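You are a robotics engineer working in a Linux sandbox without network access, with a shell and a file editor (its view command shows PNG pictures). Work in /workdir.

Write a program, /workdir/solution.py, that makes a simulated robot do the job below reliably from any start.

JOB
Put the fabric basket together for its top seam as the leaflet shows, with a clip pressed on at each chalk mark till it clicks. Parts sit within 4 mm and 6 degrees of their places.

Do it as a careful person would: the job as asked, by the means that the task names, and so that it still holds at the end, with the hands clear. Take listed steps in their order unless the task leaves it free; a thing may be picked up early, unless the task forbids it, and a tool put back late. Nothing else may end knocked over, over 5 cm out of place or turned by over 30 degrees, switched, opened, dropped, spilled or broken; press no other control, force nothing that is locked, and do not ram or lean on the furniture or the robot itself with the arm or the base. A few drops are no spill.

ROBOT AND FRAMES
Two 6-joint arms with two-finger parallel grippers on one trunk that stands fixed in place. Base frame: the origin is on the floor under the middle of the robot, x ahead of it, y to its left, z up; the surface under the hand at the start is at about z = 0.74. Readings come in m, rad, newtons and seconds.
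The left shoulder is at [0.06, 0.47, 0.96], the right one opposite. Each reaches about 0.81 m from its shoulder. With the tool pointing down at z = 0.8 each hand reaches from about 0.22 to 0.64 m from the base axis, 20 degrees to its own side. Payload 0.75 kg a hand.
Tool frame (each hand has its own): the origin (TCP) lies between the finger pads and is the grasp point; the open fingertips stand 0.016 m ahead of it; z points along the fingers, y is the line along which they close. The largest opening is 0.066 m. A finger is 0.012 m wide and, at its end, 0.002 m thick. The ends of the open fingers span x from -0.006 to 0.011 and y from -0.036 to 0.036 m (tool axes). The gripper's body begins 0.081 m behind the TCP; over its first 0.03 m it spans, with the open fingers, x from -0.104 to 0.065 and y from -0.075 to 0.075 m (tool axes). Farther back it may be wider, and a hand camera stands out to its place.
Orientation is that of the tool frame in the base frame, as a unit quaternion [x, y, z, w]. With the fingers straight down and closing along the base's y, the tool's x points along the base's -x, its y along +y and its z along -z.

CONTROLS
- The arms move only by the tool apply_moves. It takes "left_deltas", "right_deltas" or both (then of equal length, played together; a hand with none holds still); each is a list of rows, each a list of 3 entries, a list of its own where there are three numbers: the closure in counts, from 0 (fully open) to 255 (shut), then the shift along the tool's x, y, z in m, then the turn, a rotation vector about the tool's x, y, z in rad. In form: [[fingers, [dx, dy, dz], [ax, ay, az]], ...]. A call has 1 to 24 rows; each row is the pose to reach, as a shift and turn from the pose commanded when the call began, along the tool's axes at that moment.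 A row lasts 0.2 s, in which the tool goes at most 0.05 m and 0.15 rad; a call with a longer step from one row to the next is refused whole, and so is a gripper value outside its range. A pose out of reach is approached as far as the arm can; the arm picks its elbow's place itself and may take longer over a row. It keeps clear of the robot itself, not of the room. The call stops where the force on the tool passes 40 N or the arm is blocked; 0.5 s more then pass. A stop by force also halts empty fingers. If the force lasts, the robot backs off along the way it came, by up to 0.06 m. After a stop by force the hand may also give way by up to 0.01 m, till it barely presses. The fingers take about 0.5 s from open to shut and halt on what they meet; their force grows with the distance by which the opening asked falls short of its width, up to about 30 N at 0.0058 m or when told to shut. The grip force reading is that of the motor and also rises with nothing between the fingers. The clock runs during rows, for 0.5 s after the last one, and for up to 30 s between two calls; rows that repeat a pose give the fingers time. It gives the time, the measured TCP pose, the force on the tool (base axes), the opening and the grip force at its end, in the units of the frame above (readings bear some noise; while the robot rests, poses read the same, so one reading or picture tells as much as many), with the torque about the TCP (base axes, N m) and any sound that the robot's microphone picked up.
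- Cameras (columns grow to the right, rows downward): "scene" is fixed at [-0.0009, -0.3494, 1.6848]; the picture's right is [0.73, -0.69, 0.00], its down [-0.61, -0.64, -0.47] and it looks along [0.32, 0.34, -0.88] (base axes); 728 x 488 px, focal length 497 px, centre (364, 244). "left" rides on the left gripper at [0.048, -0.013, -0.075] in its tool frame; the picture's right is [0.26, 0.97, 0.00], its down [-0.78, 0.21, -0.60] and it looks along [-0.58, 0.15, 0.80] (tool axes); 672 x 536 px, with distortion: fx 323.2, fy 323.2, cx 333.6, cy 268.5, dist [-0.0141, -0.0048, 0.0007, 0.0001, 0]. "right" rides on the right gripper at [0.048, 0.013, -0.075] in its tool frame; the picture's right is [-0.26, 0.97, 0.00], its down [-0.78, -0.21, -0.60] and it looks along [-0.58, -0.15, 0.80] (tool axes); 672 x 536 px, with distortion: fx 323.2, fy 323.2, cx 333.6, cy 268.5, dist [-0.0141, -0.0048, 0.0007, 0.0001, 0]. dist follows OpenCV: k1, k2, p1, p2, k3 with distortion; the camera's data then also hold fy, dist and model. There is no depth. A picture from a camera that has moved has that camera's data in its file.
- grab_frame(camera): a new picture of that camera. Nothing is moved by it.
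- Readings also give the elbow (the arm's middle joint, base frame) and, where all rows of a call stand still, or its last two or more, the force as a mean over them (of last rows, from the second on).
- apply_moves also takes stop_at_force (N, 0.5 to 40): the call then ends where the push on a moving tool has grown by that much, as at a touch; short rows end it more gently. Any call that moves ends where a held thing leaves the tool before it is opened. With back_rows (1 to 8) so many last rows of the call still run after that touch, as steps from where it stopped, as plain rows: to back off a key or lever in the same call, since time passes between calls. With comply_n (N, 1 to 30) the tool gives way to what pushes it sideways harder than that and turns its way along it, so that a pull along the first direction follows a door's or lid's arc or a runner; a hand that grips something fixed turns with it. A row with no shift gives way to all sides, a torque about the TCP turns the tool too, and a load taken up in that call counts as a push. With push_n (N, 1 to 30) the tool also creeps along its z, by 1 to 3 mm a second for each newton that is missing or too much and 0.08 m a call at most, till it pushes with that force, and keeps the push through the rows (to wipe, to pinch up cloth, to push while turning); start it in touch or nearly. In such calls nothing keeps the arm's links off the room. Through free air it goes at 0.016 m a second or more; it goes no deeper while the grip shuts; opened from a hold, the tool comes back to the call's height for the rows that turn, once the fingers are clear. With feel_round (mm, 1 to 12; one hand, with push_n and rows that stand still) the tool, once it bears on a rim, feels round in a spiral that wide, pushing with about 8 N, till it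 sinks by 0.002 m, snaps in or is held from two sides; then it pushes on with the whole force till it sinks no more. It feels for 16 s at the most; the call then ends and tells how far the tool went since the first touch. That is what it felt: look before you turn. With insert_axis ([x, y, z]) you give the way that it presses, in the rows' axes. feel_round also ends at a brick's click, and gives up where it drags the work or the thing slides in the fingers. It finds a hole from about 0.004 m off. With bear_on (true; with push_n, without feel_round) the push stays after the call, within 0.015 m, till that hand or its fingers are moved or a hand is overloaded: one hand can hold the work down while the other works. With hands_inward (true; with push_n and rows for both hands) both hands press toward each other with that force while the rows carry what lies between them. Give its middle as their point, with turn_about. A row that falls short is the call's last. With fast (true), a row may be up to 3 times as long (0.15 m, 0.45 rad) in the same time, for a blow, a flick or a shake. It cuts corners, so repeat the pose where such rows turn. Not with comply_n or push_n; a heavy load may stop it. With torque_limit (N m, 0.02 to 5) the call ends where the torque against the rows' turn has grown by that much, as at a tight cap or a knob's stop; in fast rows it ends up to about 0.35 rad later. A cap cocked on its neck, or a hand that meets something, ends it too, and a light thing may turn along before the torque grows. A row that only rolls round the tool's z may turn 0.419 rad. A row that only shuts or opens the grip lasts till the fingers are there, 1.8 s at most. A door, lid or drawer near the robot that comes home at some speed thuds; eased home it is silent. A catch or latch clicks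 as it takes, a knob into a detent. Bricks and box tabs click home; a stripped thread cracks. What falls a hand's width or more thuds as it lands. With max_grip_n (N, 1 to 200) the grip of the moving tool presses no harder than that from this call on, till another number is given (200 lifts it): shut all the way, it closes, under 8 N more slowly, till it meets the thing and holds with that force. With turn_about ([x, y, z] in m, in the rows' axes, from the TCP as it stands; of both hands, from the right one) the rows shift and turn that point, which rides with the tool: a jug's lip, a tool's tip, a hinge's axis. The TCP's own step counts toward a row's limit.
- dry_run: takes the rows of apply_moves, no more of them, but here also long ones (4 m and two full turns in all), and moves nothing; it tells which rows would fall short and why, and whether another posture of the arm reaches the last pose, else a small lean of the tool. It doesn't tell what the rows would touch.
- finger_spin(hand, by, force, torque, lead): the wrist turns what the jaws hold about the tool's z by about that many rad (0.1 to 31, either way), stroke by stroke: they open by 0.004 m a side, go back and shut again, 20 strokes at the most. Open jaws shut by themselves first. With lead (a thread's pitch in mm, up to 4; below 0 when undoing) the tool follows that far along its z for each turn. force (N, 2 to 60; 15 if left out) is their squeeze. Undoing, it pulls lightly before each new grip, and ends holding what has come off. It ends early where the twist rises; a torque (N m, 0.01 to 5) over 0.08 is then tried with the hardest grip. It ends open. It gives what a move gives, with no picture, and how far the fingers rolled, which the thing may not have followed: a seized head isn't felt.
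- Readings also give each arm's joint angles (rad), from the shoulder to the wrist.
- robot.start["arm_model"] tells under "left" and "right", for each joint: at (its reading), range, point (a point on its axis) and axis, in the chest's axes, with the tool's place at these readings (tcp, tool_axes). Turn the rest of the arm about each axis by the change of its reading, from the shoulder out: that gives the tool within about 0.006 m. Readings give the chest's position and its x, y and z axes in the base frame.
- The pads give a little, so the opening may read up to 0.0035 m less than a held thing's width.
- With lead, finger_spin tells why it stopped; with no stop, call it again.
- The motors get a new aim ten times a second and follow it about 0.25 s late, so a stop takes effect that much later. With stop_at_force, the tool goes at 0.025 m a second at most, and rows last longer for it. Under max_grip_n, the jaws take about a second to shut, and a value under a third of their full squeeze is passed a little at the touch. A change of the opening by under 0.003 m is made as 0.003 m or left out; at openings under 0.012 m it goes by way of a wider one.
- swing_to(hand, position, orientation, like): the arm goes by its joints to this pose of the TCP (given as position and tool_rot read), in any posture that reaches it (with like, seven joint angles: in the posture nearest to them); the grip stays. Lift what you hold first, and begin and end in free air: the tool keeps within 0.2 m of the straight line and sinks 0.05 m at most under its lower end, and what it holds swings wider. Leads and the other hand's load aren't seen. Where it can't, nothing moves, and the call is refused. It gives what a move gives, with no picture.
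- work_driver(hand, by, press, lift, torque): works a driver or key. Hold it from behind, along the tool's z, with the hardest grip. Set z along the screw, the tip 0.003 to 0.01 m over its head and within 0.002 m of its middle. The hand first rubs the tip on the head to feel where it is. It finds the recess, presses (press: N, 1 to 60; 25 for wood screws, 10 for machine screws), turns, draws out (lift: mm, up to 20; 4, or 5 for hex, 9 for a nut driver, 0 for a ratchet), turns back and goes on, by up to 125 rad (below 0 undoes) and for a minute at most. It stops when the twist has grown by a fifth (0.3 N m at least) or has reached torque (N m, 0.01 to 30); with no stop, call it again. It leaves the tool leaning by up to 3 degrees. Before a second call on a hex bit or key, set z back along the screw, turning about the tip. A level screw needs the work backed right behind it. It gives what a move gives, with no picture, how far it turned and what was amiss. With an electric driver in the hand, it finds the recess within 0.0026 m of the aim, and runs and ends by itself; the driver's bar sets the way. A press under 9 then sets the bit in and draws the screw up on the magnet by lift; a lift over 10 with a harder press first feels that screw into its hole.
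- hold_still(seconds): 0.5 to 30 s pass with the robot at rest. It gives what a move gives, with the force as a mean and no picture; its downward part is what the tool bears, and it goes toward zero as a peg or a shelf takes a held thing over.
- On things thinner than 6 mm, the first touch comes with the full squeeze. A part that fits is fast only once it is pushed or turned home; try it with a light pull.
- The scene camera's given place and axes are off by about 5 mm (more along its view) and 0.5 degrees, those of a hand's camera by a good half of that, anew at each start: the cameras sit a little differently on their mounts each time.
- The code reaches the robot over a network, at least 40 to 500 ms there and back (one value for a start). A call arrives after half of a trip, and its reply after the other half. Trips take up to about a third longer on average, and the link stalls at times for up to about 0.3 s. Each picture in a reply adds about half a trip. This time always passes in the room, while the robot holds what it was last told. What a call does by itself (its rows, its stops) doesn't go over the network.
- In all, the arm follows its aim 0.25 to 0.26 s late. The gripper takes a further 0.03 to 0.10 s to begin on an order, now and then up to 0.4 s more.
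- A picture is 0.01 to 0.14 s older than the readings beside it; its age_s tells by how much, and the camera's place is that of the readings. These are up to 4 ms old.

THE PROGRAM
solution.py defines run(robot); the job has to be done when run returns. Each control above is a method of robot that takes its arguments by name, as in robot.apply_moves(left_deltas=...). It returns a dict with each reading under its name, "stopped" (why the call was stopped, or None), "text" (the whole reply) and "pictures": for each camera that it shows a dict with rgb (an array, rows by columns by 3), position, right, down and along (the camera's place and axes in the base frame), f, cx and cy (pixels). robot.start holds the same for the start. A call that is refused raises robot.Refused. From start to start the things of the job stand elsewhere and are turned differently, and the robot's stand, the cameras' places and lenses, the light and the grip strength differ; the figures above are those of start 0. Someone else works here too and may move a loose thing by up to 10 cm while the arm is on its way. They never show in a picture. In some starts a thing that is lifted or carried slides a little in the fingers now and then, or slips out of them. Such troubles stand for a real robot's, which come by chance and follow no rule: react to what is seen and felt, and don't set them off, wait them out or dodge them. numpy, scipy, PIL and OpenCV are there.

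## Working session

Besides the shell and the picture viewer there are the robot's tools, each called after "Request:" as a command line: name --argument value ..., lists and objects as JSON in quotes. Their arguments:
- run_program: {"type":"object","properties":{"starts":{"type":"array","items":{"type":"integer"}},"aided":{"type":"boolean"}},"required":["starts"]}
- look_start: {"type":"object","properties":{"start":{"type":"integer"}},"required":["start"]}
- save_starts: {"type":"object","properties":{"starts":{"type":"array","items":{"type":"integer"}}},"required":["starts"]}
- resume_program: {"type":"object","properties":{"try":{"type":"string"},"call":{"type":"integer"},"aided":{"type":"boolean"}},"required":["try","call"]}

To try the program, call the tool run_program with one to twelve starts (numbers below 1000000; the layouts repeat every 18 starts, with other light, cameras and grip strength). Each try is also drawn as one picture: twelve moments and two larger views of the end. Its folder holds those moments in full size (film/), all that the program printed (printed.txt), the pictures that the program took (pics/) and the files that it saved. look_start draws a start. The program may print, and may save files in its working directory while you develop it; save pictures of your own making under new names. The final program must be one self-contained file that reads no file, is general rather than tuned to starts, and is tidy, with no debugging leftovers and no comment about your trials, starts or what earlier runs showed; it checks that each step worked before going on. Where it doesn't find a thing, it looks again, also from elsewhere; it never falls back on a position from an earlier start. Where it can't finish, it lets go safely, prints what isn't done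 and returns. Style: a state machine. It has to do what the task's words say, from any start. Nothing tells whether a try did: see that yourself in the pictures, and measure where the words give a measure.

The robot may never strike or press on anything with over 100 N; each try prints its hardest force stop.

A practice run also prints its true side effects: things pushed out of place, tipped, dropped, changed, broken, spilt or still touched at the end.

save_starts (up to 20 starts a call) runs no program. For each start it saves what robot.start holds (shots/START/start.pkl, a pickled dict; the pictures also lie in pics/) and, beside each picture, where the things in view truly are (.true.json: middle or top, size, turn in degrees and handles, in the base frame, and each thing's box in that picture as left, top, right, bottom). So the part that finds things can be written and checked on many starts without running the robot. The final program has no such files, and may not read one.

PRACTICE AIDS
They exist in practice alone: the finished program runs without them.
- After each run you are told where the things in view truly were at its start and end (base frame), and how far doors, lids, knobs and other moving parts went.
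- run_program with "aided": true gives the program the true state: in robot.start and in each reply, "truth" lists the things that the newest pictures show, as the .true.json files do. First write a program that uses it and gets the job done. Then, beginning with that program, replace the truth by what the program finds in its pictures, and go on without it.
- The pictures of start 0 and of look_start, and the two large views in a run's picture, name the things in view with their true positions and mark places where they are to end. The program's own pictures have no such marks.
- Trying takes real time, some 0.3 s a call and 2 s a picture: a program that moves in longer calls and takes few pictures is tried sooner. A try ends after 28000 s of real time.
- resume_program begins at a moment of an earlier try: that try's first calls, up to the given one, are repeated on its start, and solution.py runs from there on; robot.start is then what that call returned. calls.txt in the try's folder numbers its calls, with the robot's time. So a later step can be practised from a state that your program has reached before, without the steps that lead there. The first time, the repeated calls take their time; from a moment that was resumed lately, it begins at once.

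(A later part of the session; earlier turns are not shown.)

```bash
cd /workdir && sed -n 1,420p src/g_job.py
```

```text
# ---------------------------------------------------------------- the job

PARKED = {'left': Pose([0.26, 0.42, 1.02], DOWN), 'right': Pose([0.28, -0.40, 1.02], DOWN)}
SHEET_PLAY = (0.002, 0.0004, 0.025, 0.008)
SHEET_TILT = 0.096
CLIP_VIEWS = ((-0.05, -0.2), (-0.07, 0.13), (-0.07, -0.05), (-0.18, -0.1), (-0.17, 0.2), (-0.17, -0.3),
              (0.0, 0.28), (0.06, -0.05), (0.05, -0.3))


class Part:
    """A big thing that is searched by its colour: its model, outer size, level and the least share of a good fit."""

    def __init__(self, name, model, colour, size, level, need):
        self.name, self.model, self.colour, self.size, self.level, self.need = name, model, colour, size, level, need


SHELL_PART = Part('shell', SHELL, 'deep red', (0.19, 0.14, 0.1), TABLE, 0.72)
LINED_PART = Part('shell', LINED, 'stripes', (0.19, 0.14, 0.1), TABLE, 0.6)
BASKET_PART = Part('shell', BASKET, 'deep red', (0.19, 0.14, 0.1), TABLE, 0.6)
LINING_PART = Part('lining', LINING, 'stripes', (0.18, 0.13, 0.096), MAT, 0.72)
PAD_PART = Part('pad', PAD, 'deep red', (0.167, 0.117, 0.004), MAT, 0.75)
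RACK_PART = Part('rack', RACK, 'felt', (0.28, 0.28, 0.008), TABLE, 0.58)


def pinch(point, yaw, tilt):
    """A tool pose on an upright wall that runs along yaw; the camera is ahead and the fingers lean ahead by tilt."""
    return Pose(point, rz(yaw) @ ry(-tilt) @ rz(np.pi) @ DOWN)


def wall_grips(half_x, half_y, z, tilts, ways=(90, -90), from_corner=1.0):
    """Grips on a box's walls, in their middle or at some distance from the corner ahead."""
    walls = zip(rad([0, 180, 90, 270]), (half_x, half_x, half_y, half_y), (half_y, half_y, half_x, half_x))
    return [pinch(rz(a) @ [r, np.sign(b) * max(0, half - from_corner), z], a + b, rad(t))
            for (a, r, half), t, b in product(walls, tilts, rad(ways))]


def upright(pose, level=None):
    return flat(*pose.p[:2], pose.p[2] if level is None else level, pose.yaw)


class Insert:
    """The lining or the pad: its grips, its level at home, and the shell before and after it went in.

    tops are points on it to push on; slack is how far too high they may seem.
    """

    def __init__(self, part, grips, home, before, after, tops, slack):
        self.name, self.part, self.grips, self.home, self.before, self.after = part.name, part, grips, home, before, after
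        self.tops, self.slack = np.array(tops), slack


class Sheet:
    """A stiffener or handle: where it waits in the rack, and its wall and final level in the basket."""

    def __init__(self, name, model, length, height, slot, along, wall, level):
        self.name, self.model, self.length, self.height, self.wall, self.level = name, model, length, height, wall, level
        self.in_rack = flat(slot / 1000, along, 0.008, np.pi / 2)
        self.home = wall.shifted(0, 0, level)
        self.corner = Pose([length / 2, 0, 0])


def inserts():
    lining_grips = wall_grips(0.0873, 0.0623, 0.088, (0, 12, -12, 24, -24, 35), (-90,), 0.033)
    tab_grips = [pinch([0, 0, 0.03], a, rad(t)) for t in (0, 10, -10, 20, -20, 28, -28) for a in (0, np.pi)]
    ways = np.array([[1, 0, 0], [-1, 0, 0], [0, 1, 0], [0, -1, 0]])
    return [Insert(LINING_PART, lining_grips, 0.004, SHELL_PART, LINED_PART, ways * [0.087, 0.062, 0] + 0.096 * UP, 0.0035),
            Insert(PAD_PART, tab_grips, 0.007, LINED_PART, BASKET_PART, ways * [0.045, 0.025, 0] + 0.004 * UP, 0.006)]


def sheets():
    long_walls = [flat(0, s * 0.06525, 0) for s in (1, -1)]
    short_walls = [flat(s * 0.09025, 0, 0, np.pi / 2) for s in (1, -1)]
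    return ([Sheet('long stiffener', LONG_CARD, 0.154, 0.092, x, 0.062, w, 0.004) for x, w in zip(SLOTS[1:], long_walls)]
            + [Sheet('short stiffener', SHORT_CARD, 0.104, 0.058, x, -0.09, w, 0.004) for x, w in zip(SLOTS[1:], short_walls)]
            + [Sheet('handle', HANDLE, 0.104, 0.104, SLOTS[0], y, w, 0.062) for y, w in zip((-0.072, 0.072), short_walls)])


class Scene:
    """What is known of the things on the table, and what is still to be done."""

    def __init__(self):
        self.place = {'shell': flat(0.45, 0.05, TABLE), 'lining': flat(0.5, 0.38, MAT),
                      'pad': flat(0.38, 0.38, MAT), 'rack': flat(0.44, -0.23, TABLE)}
        self.inserts, self.sheets = inserts(), sheets()
        self.seats = [flat(x / 1000, s * 0.0655, RIM - 0.019) for s in (-1, 1) for x in MARKS]
        self.fitted, self.spots, self.arms = [], [], []
        self.surveyed = self.on_bench = False

    @property
    def basket(self):
        return self.inserts[0].before if self.inserts else BASKET_PART

    def fittings(self, basket):
        return [(model, basket * pose) for model, pose in self.fitted]

    def waiting(self):
        return [(sheet.model, self.place['rack'] * sheet.in_rack) for sheet in self.sheets]

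    def obstacles(self, arm, but=None):
        """The things that an arm has to keep clear of, without its load and the clip at the spot `but`."""
        rack, basket = self.place['rack'], self.place['shell']
        things = [(RACK, rack), (MAT_BULK, flat(0.45, 0.38, TABLE)), PLATE]
        if arm.load not in (None, CLIP):
            things.append((STREWN_BULK, rack))
        things += [(HAND_BULK, other.now) for other in self.arms if other is not arm]
        things += self.waiting()[arm.load in (LONG_CARD, SHORT_CARD, HANDLE):]
        things += [(SPOT_BULK, flat(*p[:2], TABLE)) for p in self.spots if p is not but]
        if not self.surveyed:
            return things + [(MAT_BULK, flat(0.45, y, TABLE + 0.01)) for y in (-0.3, 0.05)]
        if arm.load is not BASKET:
            bulks = {HANDLE: HANDLE_BULK, CLIP: CLIP_BULK}
            things += [(BASKET_BULK, basket)] + [(bulks[m], pose) for m, pose in self.fittings(basket) if m in bulks]
        return things + [(SIDE_WALL, flat(*rack.p))]

    def undone(self):
        return [x.name for x in self.inserts + self.sheets] + ['clip'] * len(self.seats)


class Job:
    """The states of the job are the methods that return the name of the next state."""

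    def __init__(self, robot):
        self.scene = Scene()
        self.left, self.right = self.scene.arms = [Arm(robot, side, self.scene) for side in ('left', 'right')]
        self.place = self.scene.place
        self.source = self.target = self.bench = self.planned = self.hold = self.failed = None
        self.setbacks = self.effort = 0
        self.astray, self.skew = False, Pose()

    # ------------------------------------------------------------ finding and grasping

    def locate(self, arm, part, distance=0.25, swing=0, slant=25, hidden=0.0):
        """Fits a standing part where it was last seen; else searches around, also from other sides.

        hidden: the share of its outline that something else may cover.
        """
        guess = upright(self.place[part.name], part.level)
        spread = (0.01, 0.01, 0.004, 0.015, 0.015, 0.06) if len(arm.sightings) > 2 else (0.02, 0.02, 0.015, 0.05, 0.05, 0.1)
        aim, far = guess.p, distance

        def fit_from(pose):
            others = self.scene.fittings(pose) if part is BASKET_PART else []
            others += [(a.load, a.now * a.held) for a in self.scene.arms if a.load]
            return fit_outline(shot, part.model, pose, spread, (25, 12, 5), others)

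        for attempt in range(8):
            shot = arm.look_at(aim * [1, 1, 0] + [0, 0, part.level + part.size[2] / 2], far, swing, slant)
            fit = fit_from(guess)
            if fit.share < part.need or fit.count <= 90:
                starts = [p * flat(0, 0, 0, a) for p in search_box([shot], part.colour, part.size, part.level, aim, 0.22)
                          for a in (0, -0.15, 0.15)]
                period = np.pi / 2 if part is RACK_PART else np.pi
                starts = [flat(*p.p, guess.yaw + wrap(p.yaw - guess.yaw, period)) for p in starts]
                fit = max([fit] + [fit_from(p) for p in starts], key=lambda f: f.share * (f.count > 90))
            log('  locate', part.name, attempt, f'{fit.share:.2f}', fit.count, pp(fit.pose))  #D
            draw(shot, [fit], part.name)  #D
            if fit.share >= part.need * (1 - hidden) and fit.count > 90:
                guess, self.place[part.name] = upright(fit.pose, part.level), upright(fit.pose)
                if far == distance and np.linalg.norm((guess.p - aim)[:2]) < 0.04:
                    return shot, fit.pose
                aim, far = guess.p, distance
            else:
                swing += (50, -100)[attempt % 2]
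                aim, far = guess.p + 0.08 * (attempt > 1) * rz(2.1 * attempt)[0], 0.38
        raise Setback(f'the {part.name} is not found')

    def calibrate(self, arm, part, views):
        """Learns the arm's joint offsets from several views of one part."""
        name = len(arm.sightings)
        for distance, swing, slant in views:
            before = self.place[part.name]
            shot, pose = self.locate(arm, part, distance, swing, slant)
            if pose.apart(before)[0] > (0.012 if len(arm.sightings) > 2 else 0.035):
                name = len(arm.sightings)
            pose = arm.learn(shot, pose, part.level, part.size[2], name)
            self.place[part.name] = upright(pose, part.level)
            log('  learn', pp(pose), np.degrees(arm.offset))  #D

    def grasp(self, arm, model, pose, hold, thickness, rise=0.03):
        """Centres the open hand on a part, closes it gently and checks the opening."""
        arm.arrive(pose * hold, (0, 0, 0), 0.0008, np.diag([0.5, 1, 0.45]) @ (pose * hold).R.T, rise, 4)
        self.source = arm.goal
        arm.close_on(thickness)
        arm.load, arm.held = model, arm.now.inv() * pose
        log('  grasp', pv(hold), pv(arm.held * hold), arm.gap)  #D
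        if not max(0.0006, thickness - 0.0035) < arm.gap < thickness + 0.002:
            arm.fingers(0.035)
            raise Setback('the grip has missed')

    def pick_up(self, arm, part, pose, hold, thickness):
        """Goes over a big part, looks whether it still stands there and lifts it."""
        arm.fingers(0.036)
        arm.travel(arm.raised(pose * hold, (pose * hold).p[2] + 0.055))
        shot = arm.look()
        fit = fit_outline(shot, part.model, pose, (0.003, 0.003, 0.002, 0.008, 0.008, 0.02), (12, 5), pivot=hold.p)
        log('  before', f'{fit.share:.2f}', fit.count, pv(pose.inv() * fit.pose))  #D
        draw(shot, [fit], 'before')  #D
        if fit.share < 0.66:
            raise Setback(f'the {part.name} is no longer there')
        self.grasp(arm, part.model, upright(fit.pose).shifted(fit.pose(hold.p) - upright(fit.pose)(hold.p)), hold, thickness)
        arm.rise(0.03)

    def see_held(self, arm, shot, play, plain=True):
        """Refits the held part, and tells by how much it has swung in the fingers.

        play: how far it may have slid along and across the pads, turned between them and leant against them.
        plain: the part has to be plain to see; in other pictures a weak fit is passed over.
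        """
        others = [(self.scene.basket.model, self.place['shell'])] * (arm.load is not BASKET)

        def fit_with(wider, swing, reaches):
            spread = np.array([wider * play[0], play[1], wider * play[0], play[3], wider * play[2], play[3]])
            axes = arm.held.R.T ** 2
            return fit_outline(shot, arm.load, arm.now * Pose([0, 0, 0], ry(swing)) * arm.held,
                               np.r_[axes @ spread[:3], axes @ spread[3:]], reaches, others, pivot=arm.held.inv().p)

        fit = fit_with(1, 0, (14, 6))
        if fit.share < 0.72:
            wide = max((fit_with(3, swing, (30, 12, 5)) for swing in np.arange(-4, 5) * 0.09), key=lambda f: f.merit(0.5))
            fit = wide if wide.share > 0.75 and wide.merit(0.5) > fit.merit(0.5) + 10 else fit
        log('  in hand', f'{fit.share:.2f}', fit.count, pv((arm.now * arm.held).inv() * fit.pose))  #D
        draw(shot, [fit, Fit(self.place['shell'])], 'held')  #D
        if not plain and fit.share < 0.75:
            return 0.0
        if fit.share < 0.62:
            raise Setback('the part does not hang in the hand as it should')
        swing = fit.pose.apart(arm.now * arm.held)[1]
        arm.held = arm.now.inv() * fit.pose
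        return swing

    def basket_in(self, shot, arm):
        """Refits the basket in a picture from close above it."""
        before = upright(self.place['shell'], TABLE)
        others = self.scene.fittings(before) + ([(arm.load, arm.now * arm.held)] if arm.load else [])
        fit = max((fit_outline(shot, self.scene.basket.model, before, (far, far, 0.002, 0.008, 0.008, 5 * far), reaches, others)
                   for far, reaches in ((0.0015, (4,)), (0.004, (10, 5)), (0.01, (26, 12, 5)))), key=Fit.merit)
        log('  basket', f'{fit.share:.2f}', fit.count, pv(before.inv() * fit.pose))  #D
        draw(shot, [fit], 'basket')  #D
        if fit.share < 0.4 or fit.count < 15:
            raise Astray('the basket is not where it was')
        self.place['shell'] = fit.pose
        return fit

    def let_sink(self, arm):
        """Lets go of a part that slides home by itself, and feels that it has left the fingers."""
        load, held = arm.load, arm.held
        arm.fingers(AJAR)
        arm.fingers(0)
        if arm.gap > 0.0006:
            arm.load, arm.held = load, held
            raise Blocked('it does not sink in')
        arm.fingers(AJAR)

    def withdraw(self, arm):
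        arm.rise(0.05, 0.015)
        arm.fingers(OPEN)

    def park(self, arm):
        if arm.goal.apart(PARKED[arm.side])[0] > 0.02:
            arm.travel(PARKED[arm.side])

    def next_step(self):
        scene, self.setbacks, self.effort, self.failed = self.scene, 0, 0, None
        if scene.inserts:
            return 'take_insert'
        if not scene.on_bench:
            return 'find_clips'
        return 'take_sheet' if scene.sheets else 'take_clip' if scene.seats else 'finish'

    # ------------------------------------------------------------ states: lining and pad

    def survey(self):
        """Each arm learns its offsets; skew is what then remains between the right arm's view and the left one's."""
        self.park(self.left)
        self.calibrate(self.right, RACK_PART, ((0.33, -30, 25), (0.3, 50, 30), (0.3, -90, 25), (0.26, -10, 45)))
        by_right = upright(self.locate(self.right, SHELL_PART, 0.3)[1], TABLE)
        self.park(self.right)
        self.calibrate(self.left, SHELL_PART, ((0.3, 0, 30), (0.27, 60, 25), (0.27, -50, 25), (0.24, 20, 45)))
        if (np.array(self.place['shell'].apart(by_right)) < [0.035, 0.1]).all():
            self.skew = self.place['shell'] * by_right.inv()
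        self.scene.surveyed = True
        return self.next_step()

    def take_insert(self):
        arm, insert, shell = self.left, self.scene.inserts[0], self.place['shell']
        self.park(self.right)
        arm.fingers(OPEN)
        pose = upright(self.locate(arm, insert.part, 0.24)[1])

        def merit(option):
            start, end = pose * option[0], shell * option[1] * option[0]
            room = arm.leeway(start, start.shifted(0, 0, 0.06), end, end.shifted(0, 0, 0.125))
            return min(room, 0.2) - 0.003 * slope(start) + abs(option[0].p[1]) - 10 * (room < 0)

        hold, self.target = max(((h, f) for h in insert.grips for f in FLIPS), key=merit)
        self.pick_up(arm, insert.part, pose, hold, 0.0025 if insert.part is LINING_PART else 0.004)
        return 'put_insert'

    def lowest(self, tool, heights):
        """The first of some heights at which the fingers, shut or ajar, stay clear of the basket's walls."""
        walls = [(SHELL_BULK, self.place['shell'])]
        return next((z for z in heights if all(clearance(tool(z), gap, walls) > 0.003 for gap in (0.003, AJAR))), heights[-1])

    def over_shell(self, height, corner=np.zeros(3), inset=0.0, lean=0.0):
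        """The tool pose for the held insert; a corner of it may be set in from the walls, with the rest leaning up from it."""
        sx, sy, _ = np.sign(corner)
        part = Pose(corner + [-sx * inset, -sy * inset, height], turn([-0.14 * sy * lean, 0.1 * sx * lean, 0])) * Pose(-corner)
        return self.place['shell'] * self.target * part * self.left.held.inv()

    def see_mouth(self, shot):
        """Refits the shell under the held lining, starting from places at which more of its rim would show."""
        before, lining = upright(self.place['shell'], TABLE), [(LINING, self.left.now * self.left.held)]
        outward = np.sign(before.inv()(shot.camera.p)) * [1, 1, 0]
        fit = max((fit_outline(shot, MOUTH, before * Pose(far * outward), (0.008, 0.008, 0.002, 0.008, 0.008, 0.03), reaches, lining, before)
                   for far, reaches in ((0, (5,)), (0.004, (12, 5)), (0.008, (30, 12, 5)))), key=Fit.merit)
        log('  mouth', f'{fit.share:.2f}', fit.count, pv(before.inv() * fit.pose))  #D
        draw(shot, [fit], 'basket')  #D
        if fit.share < 0.75 or fit.count < 12:
            raise Astray('the shell is not where it was')
        self.place['shell'] = fit.pose

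    def put_insert(self):
        """Lines the part up over the shell, by the hand's camera."""
        arm, lining = self.left, self.scene.inserts[0].part is LINING_PART
        aside = (self.place['shell'] * self.target).R @ (np.sign((arm.held.inv() * arm.mount).p) * [-0.012, -0.012, 0])
        arm.travel(self.over_shell(0.125).shifted(aside * lining), 0.025)
        shot = arm.look()
        self.see_held(arm, shot, (0.002, 0.0006, 0.02, 0.015))
        if lining:
            self.see_mouth(shot)
        for _ in range(4):
            arm.arrive(self.over_shell(0.109), arm.held.p)
            shot = arm.look()
            if lining:
                self.see_held(arm, shot, (0.001, 0.0004, 0.01, 0.01), False)
                self.see_mouth(shot)
            else:
                self.basket_in(shot, arm)
            miss = (self.place['shell'] * self.target).inv() * arm.now * arm.held
            log('   miss', pv(miss), (self.place['shell'] * self.target).R @ miss.p * 1000)  #D
            tell('shell', 'lining', 'pad')  #D
            if np.abs(miss.p[:2]).max() < (0.0015 if lining else 0.0025) and miss.apart(Pose())[1] < 0.014:
                break
        return 'lower_lining' if lining else 'lower_pad'

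    def lower_lining(self):
        """Once it is in the shell's mouth, the lining is held loosely, so that it can't jam."""
        arm = self.left
        arm.sink(self.over_shell(0.087))
        arm.sink(self.over_shell(0.072), step=0.003)
        arm.squeeze(2)
        with suppress(Blocked):
            arm.sink(self.over_shell(self.lowest(self.over_shell, np.arange(0.006, 0.1, 0.001))), step=0.005, stop_at_force=14)
        arm.fingers(AJAR)
        self.withdraw(arm)
        return 'check_insert'

    def lower_pad(self):
        """The pad goes in by one corner, which slides up to the walls; then it is set level and lowered."""
        arm = self.left
        corner = max((np.array([x, y, 0]) for x, y in product((-0.0835, 0.0835), (-0.0585, 0.0585))),
                     key=lambda c: arm.leeway(self.over_shell(0.106, c, 0.004, 1)))
        arm.sink(self.over_shell(0.107, corner, 0.004, 1), self.over_shell(0.091, corner, 0.004, 1), step=0.003)
        arm.sink(self.over_shell(0.09, corner, -0.0045, 1), self.over_shell(0.087, corner, -0.0045), self.over_shell(0.077), step=0.003)
        if self.see_held(arm, arm.look(), (0.002, 0.0006, 0.02, 0.015), False) > rad(4):
            raise Blocked('the pad has caught on the rim')
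        with suppress(Blocked):
            arm.sink(self.over_shell(self.lowest(self.over_shell, np.arange(0.009, 0.1, 0.001))), step=0.005, stop_at_force=14)
        arm.fingers(AJAR)
        arm.line(arm.raised(arm.goal, TABLE + 0.15), step=0.015)
        arm.fingers(OPEN)
        return 'check_insert'

    def tamp(self, arm, pose, home, points):
        """Pushes the highest of some points on a part down to its place at home, with the shut fingers."""
        point = max(points, key=lambda p: pose(p)[2] - home(p)[2])
        obstacles = [(SHELL_BULK, self.place['shell']), (SIDE_WALL, flat(*self.place['rack'].p))]
        tools = [pinch(home(point), home.yaw + rad(a), rad(t)) * Pose(-FINGERTIP) for t in (0, 15, -15) for a in (45, 135, 225, 315)]
        tool = max(tools, key=lambda t: min(arm.leeway(t, t.shifted(0, 0, 0.1)) / 50, clearance(t, 0, obstacles) + 0.004, 0.003))
        arm.fingers(0)
        arm.travel(arm.raised(tool, max(tool.p[2] + pose(point)[2] - home(point)[2], TABLE + RIM + 0.016) + 0.02))
        with suppress(Blocked):
            arm.line(tool, step=0.004, stop_at_force=12)
        arm.line(arm.raised(arm.goal, max(arm.goal.p[2] + 0.03, TABLE + 0.15)), step=0.015)
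        arm.fingers(OPEN)

    def check_insert(self):
        arm, insert = self.left, self.scene.inserts[0]
        shot, shell = self.locate(arm, insert.after, 0.24, 40 * (self.setbacks % 3), 15, 0.4)
        home = shell.shifted(0, 0, insert.home)
        fit = max((fit_outline(shot, insert.part.model, home.shifted(0, 0, z), (0.002, 0.002, 0.005, lean, lean, 0.02), reaches,
                               [(insert.before.model, shell)])
                   for z, lean, reaches in [(0, 0.03, (10, 5))] + [(z, 0.1, (24, 10, 5)) for z in np.arange(0.01, 0.1, 0.015)]), key=Fit.merit)
        log('  check', f'{fit.share:.2f}', fit.count, pv(home.inv() * fit.pose))  #D
        draw(shot, [fit], 'check')  #D
        tell('shell', 'lining', 'pad')  #D
        if fit.share < 0.6:
            raise Setback(f'the {insert.name} is not seen in the shell')
        if (fit.pose(insert.tops) - home(insert.tops))[:, 2].max() > insert.slack + 0.0005 * self.setbacks:
            self.tamp(arm, fit.pose, home, insert.tops)
            raise Setback(f'the {insert.name} sat too high')
        self.scene.inserts.pop(0)
        return self.next_step()

    # ------------------------------------------------------------ states: the basket goes beside the rack

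    def choose_bench(self):
        """Picks a place beside the rack from which all sheets are in reach.

        Clips that lie there are moved first, and so are those that a jolt might throw off the rack's front edge.
        """
        rack = self.place['rack']
        xs = np.arange(max(0.42, rack.p[0] - 0.07), 0.515, 0.005)
        benches = [flat(x, rack.p[1] - 0.262, TABLE) for x in xs]

        def in_way(bench):
            return [p for p in self.scene.spots if (np.abs(bench.inv()(p)[:2]) < [0.17, 0.097]).all()]
```

```bash
cd /workdir && sed -n 420,911p src/g_job.py
```

```text
        def serves(bench):
            return all(self.sheet_plans(sheet, rack * sheet.in_rack, bench, 0.02) for sheet in self.scene.sheets)

        self.bench = next(filter(serves, sorted(benches, key=lambda b: len(in_way(b)) + abs(b.p[0] - 0.45))), benches[0])
        brink = [p for p in self.scene.spots if (np.abs(rack.inv()(p)[:2] + [0.143, 0]) < [0.007, 0.145]).all()]
        blocking = in_way(self.bench) + brink * (self.setbacks == 0 and self.effort < 20)
        log('  bench', pp(self.bench), np.array(blocking) * 1000)  #D
        self.scene.spots.sort(key=lambda p: not any(p is b for b in blocking))
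        return 'take_clip' if blocking else 'take_basket'

    def take_basket(self):
        arm = self.right
        arm.fingers(OPEN)
        basket = upright(self.locate(arm, BASKET_PART, 0.25, slant=40)[1])
        wall = [(SIDE_WALL, flat(*self.place['rack'].p))]

        def merit(option):
            start, end = basket * option[0], self.bench * option[1] * option[0]
            room = arm.leeway(start, start.shifted(0, 0, 0.06), end, end.shifted(0, 0, 0.135))
            return min(room, 0.2) - 0.003 * slope(start) - 10 * (room < 0 or clearance(end, 0.04, wall) < 0.01)

        grips = wall_grips(0.0905, 0.0655, 0.09, (0, 12, -12, 20, -20, 28, -28, 35, -35, 42, -42))
        hold, self.target = max(((h, f) for h in grips for f in FLIPS), key=merit)
        self.pick_up(arm, BASKET_PART, basket, hold, 0.009)
        return 'put_basket'

    def put_basket(self):
        arm, target = self.right, self.bench * self.target
        arm.travel(target.shifted(0, 0, 0.03) * arm.held.inv(), 0.025)
        self.see_held(arm, arm.look(), (0.003, 0.002, 0.05, 0.008), False)
        arm.line(target.shifted(0, 0, -0.002) * arm.held.inv(), step=0.004)
        arm.fingers(0.036)
        self.withdraw(arm)
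        self.place['shell'] = upright(target, TABLE) * (HALF_TURN if target.R[0, 0] < 0 else Pose())
        self.scene.on_bench = True
        self.calibrate(arm, BASKET_PART, ((0.24, 0, 25), (0.22, 80, 25), (0.22, -80, 25)))
        return self.next_step()

    # ------------------------------------------------------------ states: stiffeners and handles

    def sheet_plans(self, sheet, pose, basket, leeway):
        """Grips from which the camera sees the sheet's leading corner, each with its way round in the wall; the best first."""
        arm, options = self.right, []
        obstacles = [(SIDE_WALL, flat(*self.place['rack'].p))]
        for tilt, extra in product((0, 10, 20, 28, 35), (0, 0.0008)):
            lead = 0.036 + (0.0018 + extra) * tilt * (sheet.height + 0.085) / 0.177
            along = max(sheet.length / 2 - lead, -0.022 if sheet.model is HANDLE else 0.02 - sheet.length / 2)
            hold = pinch([along, 0, sheet.height - 0.003 - 10 * along ** 2 * (sheet.model is HANDLE)], 0, rad(tilt))
            for start, wall in product((pose, pose * HALF_TURN), (sheet.wall, sheet.wall * HALF_TURN)):
                end = basket * wall * Pose([0, 0, RIM]) * hold
                room = arm.leeway(start * hold, (start * hold).shifted(0, 0, 0.035),
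                                  end.shifted(0, 0, 0.03), end.shifted(0, 0, max(0.02 - sheet.height, sheet.level - RIM)))
                if room > leeway and clearance(end, AJAR, obstacles) > 0:
                    options.append((min(room, 0.18) - (0.003 + extra) * tilt, start, hold, wall))
        return [option[1:] for option in sorted(options, key=lambda option: -option[0])]

    def take_sheet(self):
        arm, sheet = self.right, self.scene.sheets[0]
        arm.fingers(OPEN)
        if self.setbacks:
            self.locate(arm, RACK_PART, 0.3)
        shot = arm.look_at((self.place['rack'] * sheet.in_rack)([0, 0, 0.6 * sheet.height]), 0.23, 20 * (self.setbacks % 3), 35)
        rack = fit_outline(shot, RACK, self.place['rack'], (0.004, 0.004, 0.002, 0.006, 0.006, 0.02), (12, 5), self.scene.waiting())
        log('  rack', f'{rack.share:.2f}', rack.count, pv(self.place['rack'].inv() * rack.pose))  #D
        self.place['rack'] = upright(rack.pose, TABLE)
        slot = rack.pose * sheet.in_rack
        fit = fit_outline(shot, sheet.model, slot, (0.006, 0.001, 0.001, 0.03, 0.005, 0.006), (16, 6),
                          self.scene.waiting()[1:] + [(RACK, rack.pose)], pivot=(0, 0, 0.01))
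        log('  sheet', f'{fit.share:.2f}', fit.count, pv(slot.inv() * fit.pose))  #D
        draw(shot, [rack, fit], 'sheet')  #D
        if rack.share < 0.45 or fit.share < 0.45:
            raise Setback(f'the {sheet.name} is not in its slot')
        pose = upright(slot * Pose(slot.inv()(fit.pose([0, 0, 0.01])) * [1, 0.5, 0]))
        plans = self.sheet_plans(sheet, pose, self.place['shell'], -0.04)
        if not plans:
            raise Blocked(f'the {sheet.name} is out of reach')
        pose, hold, self.target = plans[0]
        arm.fingers(0.03)
        arm.travel(arm.raised(pose * hold, (pose * hold).p[2] + 0.04))
        self.grasp(arm, sheet.model, pose, hold, 0.002)
        got = arm.held.inv()
        arm.held = Pose(got.p * [1, 0, 1], ry(turn_of(got.R @ hold.R.T)[1]) @ hold.R).inv()
        arm.rise(0.035, 0.006)
        log('      lifted', (arm.now.p - arm.goal.p) * 1000, arm.force)  #D
        return 'put_sheet'

    def see_gap(self, shot):
        """Refits the basket to the part of its rim where the held sheet's leading corner goes."""
        arm, sheet = self.right, self.scene.sheets[0]
        spot = self.target([sheet.length / 2 - 0.0006 * slope(arm.held), 0, RIM])
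        fit = match_rim(shot, self.place['shell'], spot, [(arm.load, arm.now * arm.held)])
        log('  gap', f'{fit.share:.2f}', fit.count, self.target.R.T @ (self.place['shell'].inv() * fit.pose).p * 1000)  #D
        draw(shot, [Fit(arm.now * arm.held), fit], 'over')  #D
        if fit.share > 0.6 and fit.count > 12:
            self.place['shell'] = fit.pose

    def over_gap(self, ahead, height, out=0.0, tilt=SHEET_TILT, sway=0.0):
        """The tool pose that has the held sheet's leading corner at a place over its gap, and its far end tilted up."""
        sheet = self.scene.sheets[0]
        out += (0, 0, 0.0008, -0.0008)[self.setbacks % 4]
        corner = Pose([sheet.length / 2 + ahead, out, RIM + height], rz(sway) @ ry(tilt))
        return self.place['shell'] * self.target * corner * sheet.corner.inv() * self.right.held.inv()

    def off_gap(self):
        """How far the held sheet's leading corner lies to the side of where it should."""
        arm, corner = self.right, (self.right.held * self.scene.sheets[0].corner).p
        off = (self.over_gap(0, 0)(corner) - arm.now(corner)) @ (self.place['shell'] * self.target).R
        log('   miss', off * 1000)  #D
        return abs(off[1])

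    def put_sheet(self):
        """Lines the tilted sheet's leading corner up over its gap."""
        arm, sheet = self.right, self.scene.sheets[0]

        def arrive(*where):
            across = np.diag([0.3, 1, 0.3]) @ (self.place['shell'] * self.target).R.T
            arm.arrive(self.over_gap(*where), (arm.held * sheet.corner).p, 0.0004, across, 0.018, 4)
            return arm.look()

        arm.travel(self.over_gap(-0.003, 0.02, 0.04 * np.sign(self.target.inv().p[1])), 0.03)
        shot = arm.look()
        self.basket_in(shot, arm)
        self.see_held(arm, shot, SHEET_PLAY)
        shot = arrive(-0.003, 0.007, 0.011)
        self.see_held(arm, shot, SHEET_PLAY, False)
        self.see_gap(shot)
        for _ in range(3):
            self.see_gap(arrive(-0.003, 0.003))
            if self.off_gap() < 0.0006:
                break
        return 'lower_sheet'

    def thread(self, ahead, sway):
        """Lowers the sheet by small steps till its far end is in the gap too; tells whether it has met nothing."""
        arm, sheet = self.right, self.scene.sheets[0]
        arm.line(self.over_gap(ahead, -0.005, sway=sway), step=0.0015)
        for depth in SHEET_TILT * sheet.length + np.array([0.001, 0.004, 0.007, 0.01]):
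            arm.line(self.over_gap(ahead, -depth, sway=sway), step=0.0015)
            log('      step', ahead, sway, (arm.now.p - arm.goal.p) * 1000, arm.force)  #D
            if arm.now.p[2] - arm.goal.p[2] > 0.0012 and arm.force[2] > 5.8:
                return False
        return True

    def lower_sheet(self):
        """The sheet goes in by its leading corner and slides up to the rib there.

        If its far end then meets the rim, it is tried a little to either side. At last it is set level.
        """
        arm, sheet = self.right, self.scene.sheets[0]
        arm.sink(arm.goal.shifted(0, 0, -0.008), step=0.0015)
        threaded = self.thread(0.002, 0) or any(self.thread(0.003, sway) for sway in (0.02, -0.02, 0.04, -0.04))
        shot = arm.look()
        self.see_gap(shot)
        if not threaded or self.see_held(arm, shot, SHEET_PLAY, sheet.model is not HANDLE) > rad(2) or self.off_gap() > 0.003:
            raise Blocked(f'the {sheet.name} has missed its gap')
        depth = self.lowest(lambda d: self.over_gap(0, -d, tilt=0), np.arange(RIM - sheet.level - 0.002, 0, -0.001))
        with suppress(Blocked):
            arm.sink(self.over_gap(0, -0.012 - SHEET_TILT * sheet.length, tilt=0), self.over_gap(0, -depth, tilt=0),
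                     step=0.004, stop_at_force=14)
        if sheet.model is not HANDLE:
            self.let_sink(arm)
        arm.fingers(AJAR)
        self.withdraw(arm)
        return 'check_sheet'

    def check_sheet(self):
        arm, sheet = self.right, self.scene.sheets[0]
        if sheet.model is HANDLE:
            basket = self.place['shell']
            home = basket * sheet.home
            shot = arm.look_at(home([0, 0, 0.05]), 0.22, 0, 45)
            basket = self.basket_in(shot, arm).pose
            home = basket * sheet.home
            fit = max((fit_outline(shot, HANDLE, home.shifted(0, 0, z), (0.002, 0.0005, 0.004, 0.03, 0.05, 0.005), (14, 6),
                                   [(BASKET, basket)], pivot=(0, 0, 0.03)) for z in (0, 0.009, 0.018)), key=Fit.merit)
            log('  check', f'{fit.share:.2f}', fit.count, pv(home.inv() * fit.pose))  #D
            draw(shot, [fit], 'check')  #D
            if fit.share < 0.55:
                raise Setback('the handle is not seen in its place')
            tops = np.array([[-0.02, 0, 0.1], [0.02, 0, 0.1]])
            if (fit.pose(tops) - home(tops))[:, 2].max() > 0.0055 + 0.0005 * self.setbacks:
                self.tamp(arm, fit.pose, home, tops)
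                raise Setback('the handle sat too high')
        else: draw(arm.look(), [], 'after')  #D
        tell('stiff', 'handle', 'shell')  #D
        self.scene.fitted.append((sheet.model, sheet.home))
        self.scene.sheets.pop(0)
        self.scene.spots.clear()
        return self.next_step()

    # ------------------------------------------------------------ states: clips

    def see_clips(self, point, distance, swing):
        """Looks at a part of the table and notes the loose clips there."""
        scene, shot = self.scene, self.right.look_at(point, distance, swing, 15, [PLATE])
        fast = np.array([pose(CLIP_MIDDLE) for model, pose in scene.fittings(self.place['shell']) if model is CLIP] + [[0, 0, 0]])
        for spot in green_spots(shot):
            x, y, _ = self.place['rack'].inv()(spot)
            on_rim = np.linalg.norm(np.cross(fast - shot.camera.p, unit(spot - shot.camera.p)), axis=1).min() < 0.022
            if -0.25 < x < 0.17 and -0.43 < y < 0.4 and not on_rim and shot.sample(shot.free, shot.project(spot[None]))[0]:
                if all(np.linalg.norm(spot - p) > 0.018 for p in scene.spots):
                    scene.spots.append(spot)
        log('  spots', np.round(np.array(scene.spots).reshape(-1, 3)[:, :2] * 1000).tolist())  #D
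        draw(shot, [], 'spots')  #D

    def find_clips(self):
        scene, rack = self.scene, self.place['rack']
        self.park(self.left)
        self.right.fingers(OPEN)
        self.locate(self.right, RACK_PART, 0.3)
        scene.spots.clear()
        for x, y in CLIP_VIEWS:
            self.see_clips(rack([x, y, 0.02]), 0.28, 40 * (self.setbacks % 3))
        if not scene.spots and scene.on_bench:
            raise Setback('no loose clip is found')
        scene.spots.sort(key=lambda p: np.linalg.norm(p - self.place['shell'].p))
        return 'take_clip' if scene.on_bench else 'choose_bench'

    def way_to(self, tool, obstacles, spare=0.0):
        """The pose, set off or leant to a side if need be, from which the fingers can close on a clip; none without room."""
        if abs(tool.R[2, 1]) > 0.2 or slope(tool) > 56 or self.right.leeway(tool, tool.shifted(0, 0, 0.03)) < 0.03:
            return None
        ways = (tool * Pose(FINGERTIP + [0, y, 0], rx(lean)) * Pose(-FINGERTIP)
                for lean in (0, 0.2, -0.2)[:3 if spare < 0 else 1] for y in (0, 0.003, -0.003))
        return next((way for way in ways if clearance(way, AJAR, obstacles) > spare and self.right.leeway(way) > 0), None)

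    def seat_for(self, hold, obstacles, spare):
        """The next seat, the way round that suits a grip best; none for a grip that can't press the clip on."""
        if abs(hold.R[1, 1]) < 0.9 or slope(hold) > 28 or not self.scene.on_bench:
            return None
        seats = [self.scene.seats[0] * flip for flip in FLIPS]
        tools = [self.place['shell'] * seat * hold for seat in seats]
        merits = [min(self.right.leeway(tool, tool.shifted(0, 0, 0.045)) / 10, clearance(tool, AJAR, obstacles) - spare) for tool in tools]
        return seats[np.argmax(merits)] if max(merits) > 0 else None

    def free_places(self, near):
        """Places on the table and the rack where a clip can be put down, the best first."""
        rack, basket = self.place['rack'], self.place['shell']
        table = [(x, y, 0) for x in np.arange(-0.15, 0.06, 0.025) for y in (0.19, 0.22, 0.25, -0.185, -0.22, -0.26, -0.3)]
        lanes = [(x, y, z) for x, z in ((-0.18, 0), (-0.078, 0.008), (-0.02, 0.008)) for y in np.arange(-0.1, 0.13, 0.02)]
        places = [p for p in rack(table + lanes) if all(np.linalg.norm((p - q)[:2]) > 0.04 for q in self.scene.spots if q is not near)
                  and all((np.abs(b.inv()(p)[:2]) > [0.18, 0.11]).any() for b in (basket, self.bench))]
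        return sorted(places, key=lambda p: np.linalg.norm((p - near)[:2]) + 20 * (p[2] - TABLE) + 3 * max(0, rack.p[0] - 0.12 - p[0]))

    def rest_finder(self, obstacles, near):
        """A function that gives, for a grip and a stage, a pose in which the clip can be put down and taken on."""
        places, leeway = self.free_places(near), self.right.leeway
        has_way = lru_cache(None)(lambda tool: self.way_to(tool, obstacles))

        @lru_cache(None)
        def berths(stage, place):
            poses = [flat(*places[place], yaw) * ATTITUDES[STAGES[stage][0]] for yaw in rad(np.arange(0, 360, 15))]
            return [(pose, pose * grip) for pose, grip in product(poses, onward_grips(stage)) if leeway(pose * grip) > 0.1]

        def rest_for(hold, stage):
            flips = [flip for flip in FLIPS if can_rest(ATTITUDES[STAGES[stage][0]] * flip, hold)]
            for place in range(len(places) if flips else 0):
                options = [(leeway(pose * flip * hold, onward), pose * flip, onward)
                           for pose, onward in berths(stage, place) for flip in flips]
                for room, pose, onward in sorted(options, key=lambda option: -option[0]):
                    if room > 0.1 and has_way(onward) and self.way_to(pose * hold, obstacles):
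                        return pose
            return None

        return rest_for

    def clip_plan(self, pose, spot):
        """The grip that brings a loose clip nearest to being pressed on, and the pose from which the fingers close.

        A tight grip is put up with if it saves a stage, and the more readily once a clip has been put down.
        """
        arm, obstacles, plans = self.right, self.scene.obstacles(self.right, spot), {}
        rest_for = self.rest_finder(obstacles, spot)
        for spare in (0, -0.003):
            ways = [(hold, self.way_to(pose * hold, obstacles, spare)) for hold in CLIP_GRIPS]
            plans[spare] = sorted(((hold, pose.inv() * way) for hold, way in ways if way), key=lambda plan: (
                max(slope(pose * plan[0]), slope(plan[0]) - 7) + 100 * max(0, 0.15 - arm.leeway(pose * plan[0]))
                + np.dot([4000, 200], plan[0].apart(plan[1]))))

        def serves(hold, stage, spare):
            if stage < 0:
                return slope(hold) < 21 and self.seat_for(hold, obstacles, 0.003 + spare)
            return rest_for(hold, stage)

        tight = 500 if self.effort < 4 else 150
        for stage, spare in sorted(product(range(-1, len(STAGES)), plans), key=lambda x: x[0] - tight * x[1]):
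            plan = next((p for p in plans[spare] if serves(p[0], stage, spare)), None)
            if plan:
                return plan
        raise Setback('there is no room to take this clip')

    def see_clip(self, spot):
        """Looks closely from two sides at the clip near a spot."""
        scene, rack = self.scene, self.place['rack']
        screens = [(BASKET_BULK, self.place['shell']), PLATE]
        shots = [self.right.look_at(spot, 0.15, swing + 30 * (self.setbacks % 3), 45, screens) for swing in (-40, 40)]
        nearest = [min(green_spots(shot), key=lambda p: np.linalg.norm(p - spot), default=UP) for shot in shots]
        centre = np.mean([spot] + 2 * [p for p in nearest if np.linalg.norm(p - spot) < 0.03], 0)
        clip = match_clip(shots, centre, rack, screens + [(RACK, rack)])
        for shot in shots: draw(shot, [], 'clip')  #D
        log('  clip', clip.attitude, pp(clip.base), f'{clip.share:.2f}', (centre - spot) * 1000)  #D
        if clip.share < 0.6:
            scene.spots.pop()
            raise Setback('there is no clip at this spot')
        spot[:2] = clip.middle[:2]
        scene.spots[:] = [p for p in scene.spots if p is spot or np.linalg.norm(p - spot) > 0.018]
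        return clip

    def take_clip(self):
        arm, scene = self.right, self.scene
        if not scene.spots:
            return 'find_clips'
        spot = scene.spots[0]
        scene.spots.append(scene.spots.pop(0))
        arm.fingers(OPEN)
        clip = self.see_clip(spot)
        hold, way = self.clip_plan(clip.pose, spot)
        log('  grip', pv(way), round(slope(clip.pose * hold)), round(slope(hold)))  #D
        above = (clip.pose * way).shifted(0, 0, 0.028)
        arm.fingers(AJAR)
        arm.travel(above.shifted(0, 0, 0.015))
        arm.arrive(above, FINGERTIP, 0.002, rise=0.015, tries=2)
        shot = arm.look()
        clip = pinpoint_clip(shot, clip, [(RACK, self.place['rack'])])
        log('  before', pp(clip.base), f'{clip.share:.2f}')  #D
        draw(shot, [], 'before')  #D
        if clip.share < 0.55:
            raise Setback('the clip is no longer there')
        width = 0.014 if abs(hold.R[0, 1]) > 0.9 else 0.012 if slope(hold) < 21 else 0.016
        self.grasp(arm, CLIP, clip.pose, way, width, 0.022)
        self.hold = hold * Pose((arm.held * hold).inv().p * [1, 0, 1])
        self.planned, arm.held = hold, self.hold.inv()
        scene.spots.pop()
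        arm.rise(0.028, 0.006)
        return 'press_clip'

    def rest_clip(self):
        """Puts the clip down to grip it anew; at worst where it lay."""
        arm, rest_for = self.right, self.rest_finder(self.scene.obstacles(self.right), self.source.p)
        target = next(filter(None, (rest_for(self.planned, stage) for stage in range(len(STAGES)))), self.source * arm.held)
        log('  rest', pp(target), round(slope(target * arm.held.inv())))  #D
        arm.travel(target.shifted(0, 0, 0.025) * arm.held.inv())
        self.note_fall(CLIP, target)
        arm.arrive(target.shifted(0, 0, 0.005) * arm.held.inv(), arm.held.p, 0.0015)
        arm.line(target.shifted(0, 0, -0.0005) * arm.held.inv(), step=0.0015)
        log('      down', (arm.now.p - arm.goal.p) * 1000, arm.force)  #D
        arm.fingers(0.032)
        if self.effort > 15:
            self.scene.spots.append(self.scene.spots.pop(0))
        arm.rise(0.035, 0.006)
        return 'take_clip' if self.scene.on_bench else 'choose_bench'

    def press_clip(self):
        """Lines the clip up over its mark and presses till it clicks; a grip that doesn't serve is changed first."""
        arm, scene = self.right, self.scene
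        seat = self.seat_for(arm.held.inv(), scene.obstacles(arm), -0.003)
        if not seat or self.failed == 'press_clip' and self.setbacks % 2 == 0:
            self.failed = None
            return 'rest_clip'

        def tool(height):
            return (self.place['shell'] * seat).shifted(0, 0, height) * arm.held.inv()

        arm.travel(tool(0.043))
        for _ in range(5):
            shot = arm.look()
            fit = held_clip(shot, arm.now, self.hold.inv())
            log('  in hand', f'{fit.share:.2f}', fit.count, pv(self.hold * arm.now.inv() * fit.pose), 'tilt', round(np.degrees(fit.pose.tilt)), true_clip(fit.pose))  #D
            if fit.share < 0.5:
                draw(shot, [fit], 'lost')  #D
                raise Setback('the clip does not sit in the hand as it should')
            arm.held = arm.now.inv() * fit.pose
            basket = self.basket_in(shot, arm)
            self.place['shell'] = match_marks(shot, basket.pose, scene.seats)
            log('  marks', (basket.pose.inv() * self.place['shell']).p[0] * 1000)  #D
            draw(shot, [fit, basket], 'over')  #D
            miss = (self.place['shell'] * seat).inv() * arm.now * arm.held
            log('   miss', pv(miss))  #D
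            if (np.abs(miss.p - [0, 0, 0.023]) < [0.0013, 0.001, 0.003]).all() and miss.apart(Pose())[1] < 0.04:
                break
            if miss.tilt > 0.25:
                return 'rest_clip'
            arm.arrive(tool(0.023), arm.held.p, 0.0008)
        else:
            raise Setback('the clip does not come over its mark')
        arm.heard = ''
        arm.sink(tool(0.012), step=0.003)
        arm.line(tool(-0.001), step=0.003)
        log('      down', (arm.now.p - arm.goal.p) * 1000, arm.force)  #D
        if arm.now.p[2] - arm.goal.p[2] > 0.0075:
            raise Blocked('the clip does not go down over the wall')
        for force in (14, 21, 27):
            arm.press(0.6 * force, 0.85 * force, force, force)
            log('      press', force, (arm.now.p - arm.goal.p) * 1000, arm.force, arm.heard)  #D
            if 'snap' in arm.heard:
                break
        arm.press(0.5 * force, 0.2 * force, 0)
        if 'snap' not in arm.heard:
            raise Setback('the clip has not clicked')
        scene.fitted.append((CLIP, scene.seats.pop(0)))
        arm.fingers(AJAR)
        arm.rise(0.035)
        return self.next_step()

    # ------------------------------------------------------------ states: setbacks and the end

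    def recover(self):
        """Backs off and notes where a lost part fell; then the failed step is tried again, from its pick if need be."""
        for arm in self.scene.arms:
            if arm.load and not arm.holding:
                self.note_fall(arm.load, arm.now * arm.held)
            if not arm.holding:
                arm.fingers(max(AJAR, arm.gap))
            if arm.goal.p[2] < 1.0:
                arm.rise(0.03)
        if not any(arm.holding for arm in self.scene.arms) and self.failed in LOST:
            return LOST[self.failed]
        if self.failed == 'put_insert' and not self.astray and self.setbacks % 2 == 0:
            self.put_back(self.left)
            return 'take_insert'
        self.failed = AGAIN.get(self.failed, self.failed)
        return 'find_basket' if self.failed in NEEDS_BASKET and (self.astray or self.setbacks % 3 == 0) else self.failed

    def put_back(self, arm):
        """Sets the load down where it was gripped."""
        arm.travel(arm.raised(self.source, self.source.p[2] + 0.04))
        with suppress(Blocked):
            arm.line(self.source, step=0.004, stop_at_force=12)
        arm.fingers(max(AJAR, arm.gap))
        self.withdraw(arm)

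    def note_fall(self, model, pose):
        if model is CLIP:
            self.scene.spots.insert(0, np.r_[pose(CLIP_MIDDLE)[:2], TABLE + 0.021])
        for part in (LINING_PART, PAD_PART, BASKET_PART):
            if model is part.model:
                self.place[part.name] = upright(pose, part.level)

    def find_basket(self):
        self.park(self.left)
        self.locate(self.right, self.scene.basket, 0.3)
        if self.scene.inserts:
            self.place['shell'] = self.skew * self.place['shell']
            self.park(self.right)
        return self.failed

    def finish(self):
        for arm in self.scene.arms:
            arm.fingers(OPEN)
            self.park(arm)
        tell('clip', 'shell')  #D

    def give_up(self):
        """Puts back what a hand still holds, and gets the hands clear."""
        print('Not done:', ', '.join(self.scene.undone()) or 'parking the hands')
        for arm in self.scene.arms:
            with suppress(Setback):
                if arm.holding:
                    self.put_back(arm)
            with suppress(Setback):
                arm.fingers(max(AJAR, arm.gap))
                self.withdraw(arm)
                self.park(arm)

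    def advance(self, state):
        """Runs a state, and gives the next one."""
        self.effort += 1
        try:
            return getattr(self, state if self.setbacks < 9 and self.effort < 60 else 'give_up')()
        except Setback as trouble:
            print(f'Setback in {state}: {trouble}')
            log(f'SETBACK in {state}: {trouble}')  #D
            self.setbacks, self.astray = self.setbacks + 1, isinstance(trouble, Astray)
            if state not in ('recover', 'find_basket'):
                self.failed = state
            return 'recover'


AGAIN = {'lower_lining': 'put_insert', 'lower_pad': 'put_insert', 'lower_sheet': 'put_sheet'}
LOST = {'put_insert': 'take_insert', 'lower_lining': 'check_insert', 'lower_pad': 'check_insert', 'put_basket': 'take_basket',
        'put_sheet': 'take_sheet', 'lower_sheet': 'check_sheet', 'rest_clip': 'take_clip',
        'press_clip': 'take_clip'}
NEEDS_BASKET = ('put_insert', 'put_sheet', 'check_sheet', 'press_clip')


def run(robot):
    job, state = Job(robot), 'survey'
    job, state = dev_job(robot)  #D
    while state:
        checkpoint(job, state)  #D
        state = job.advance(state)
```

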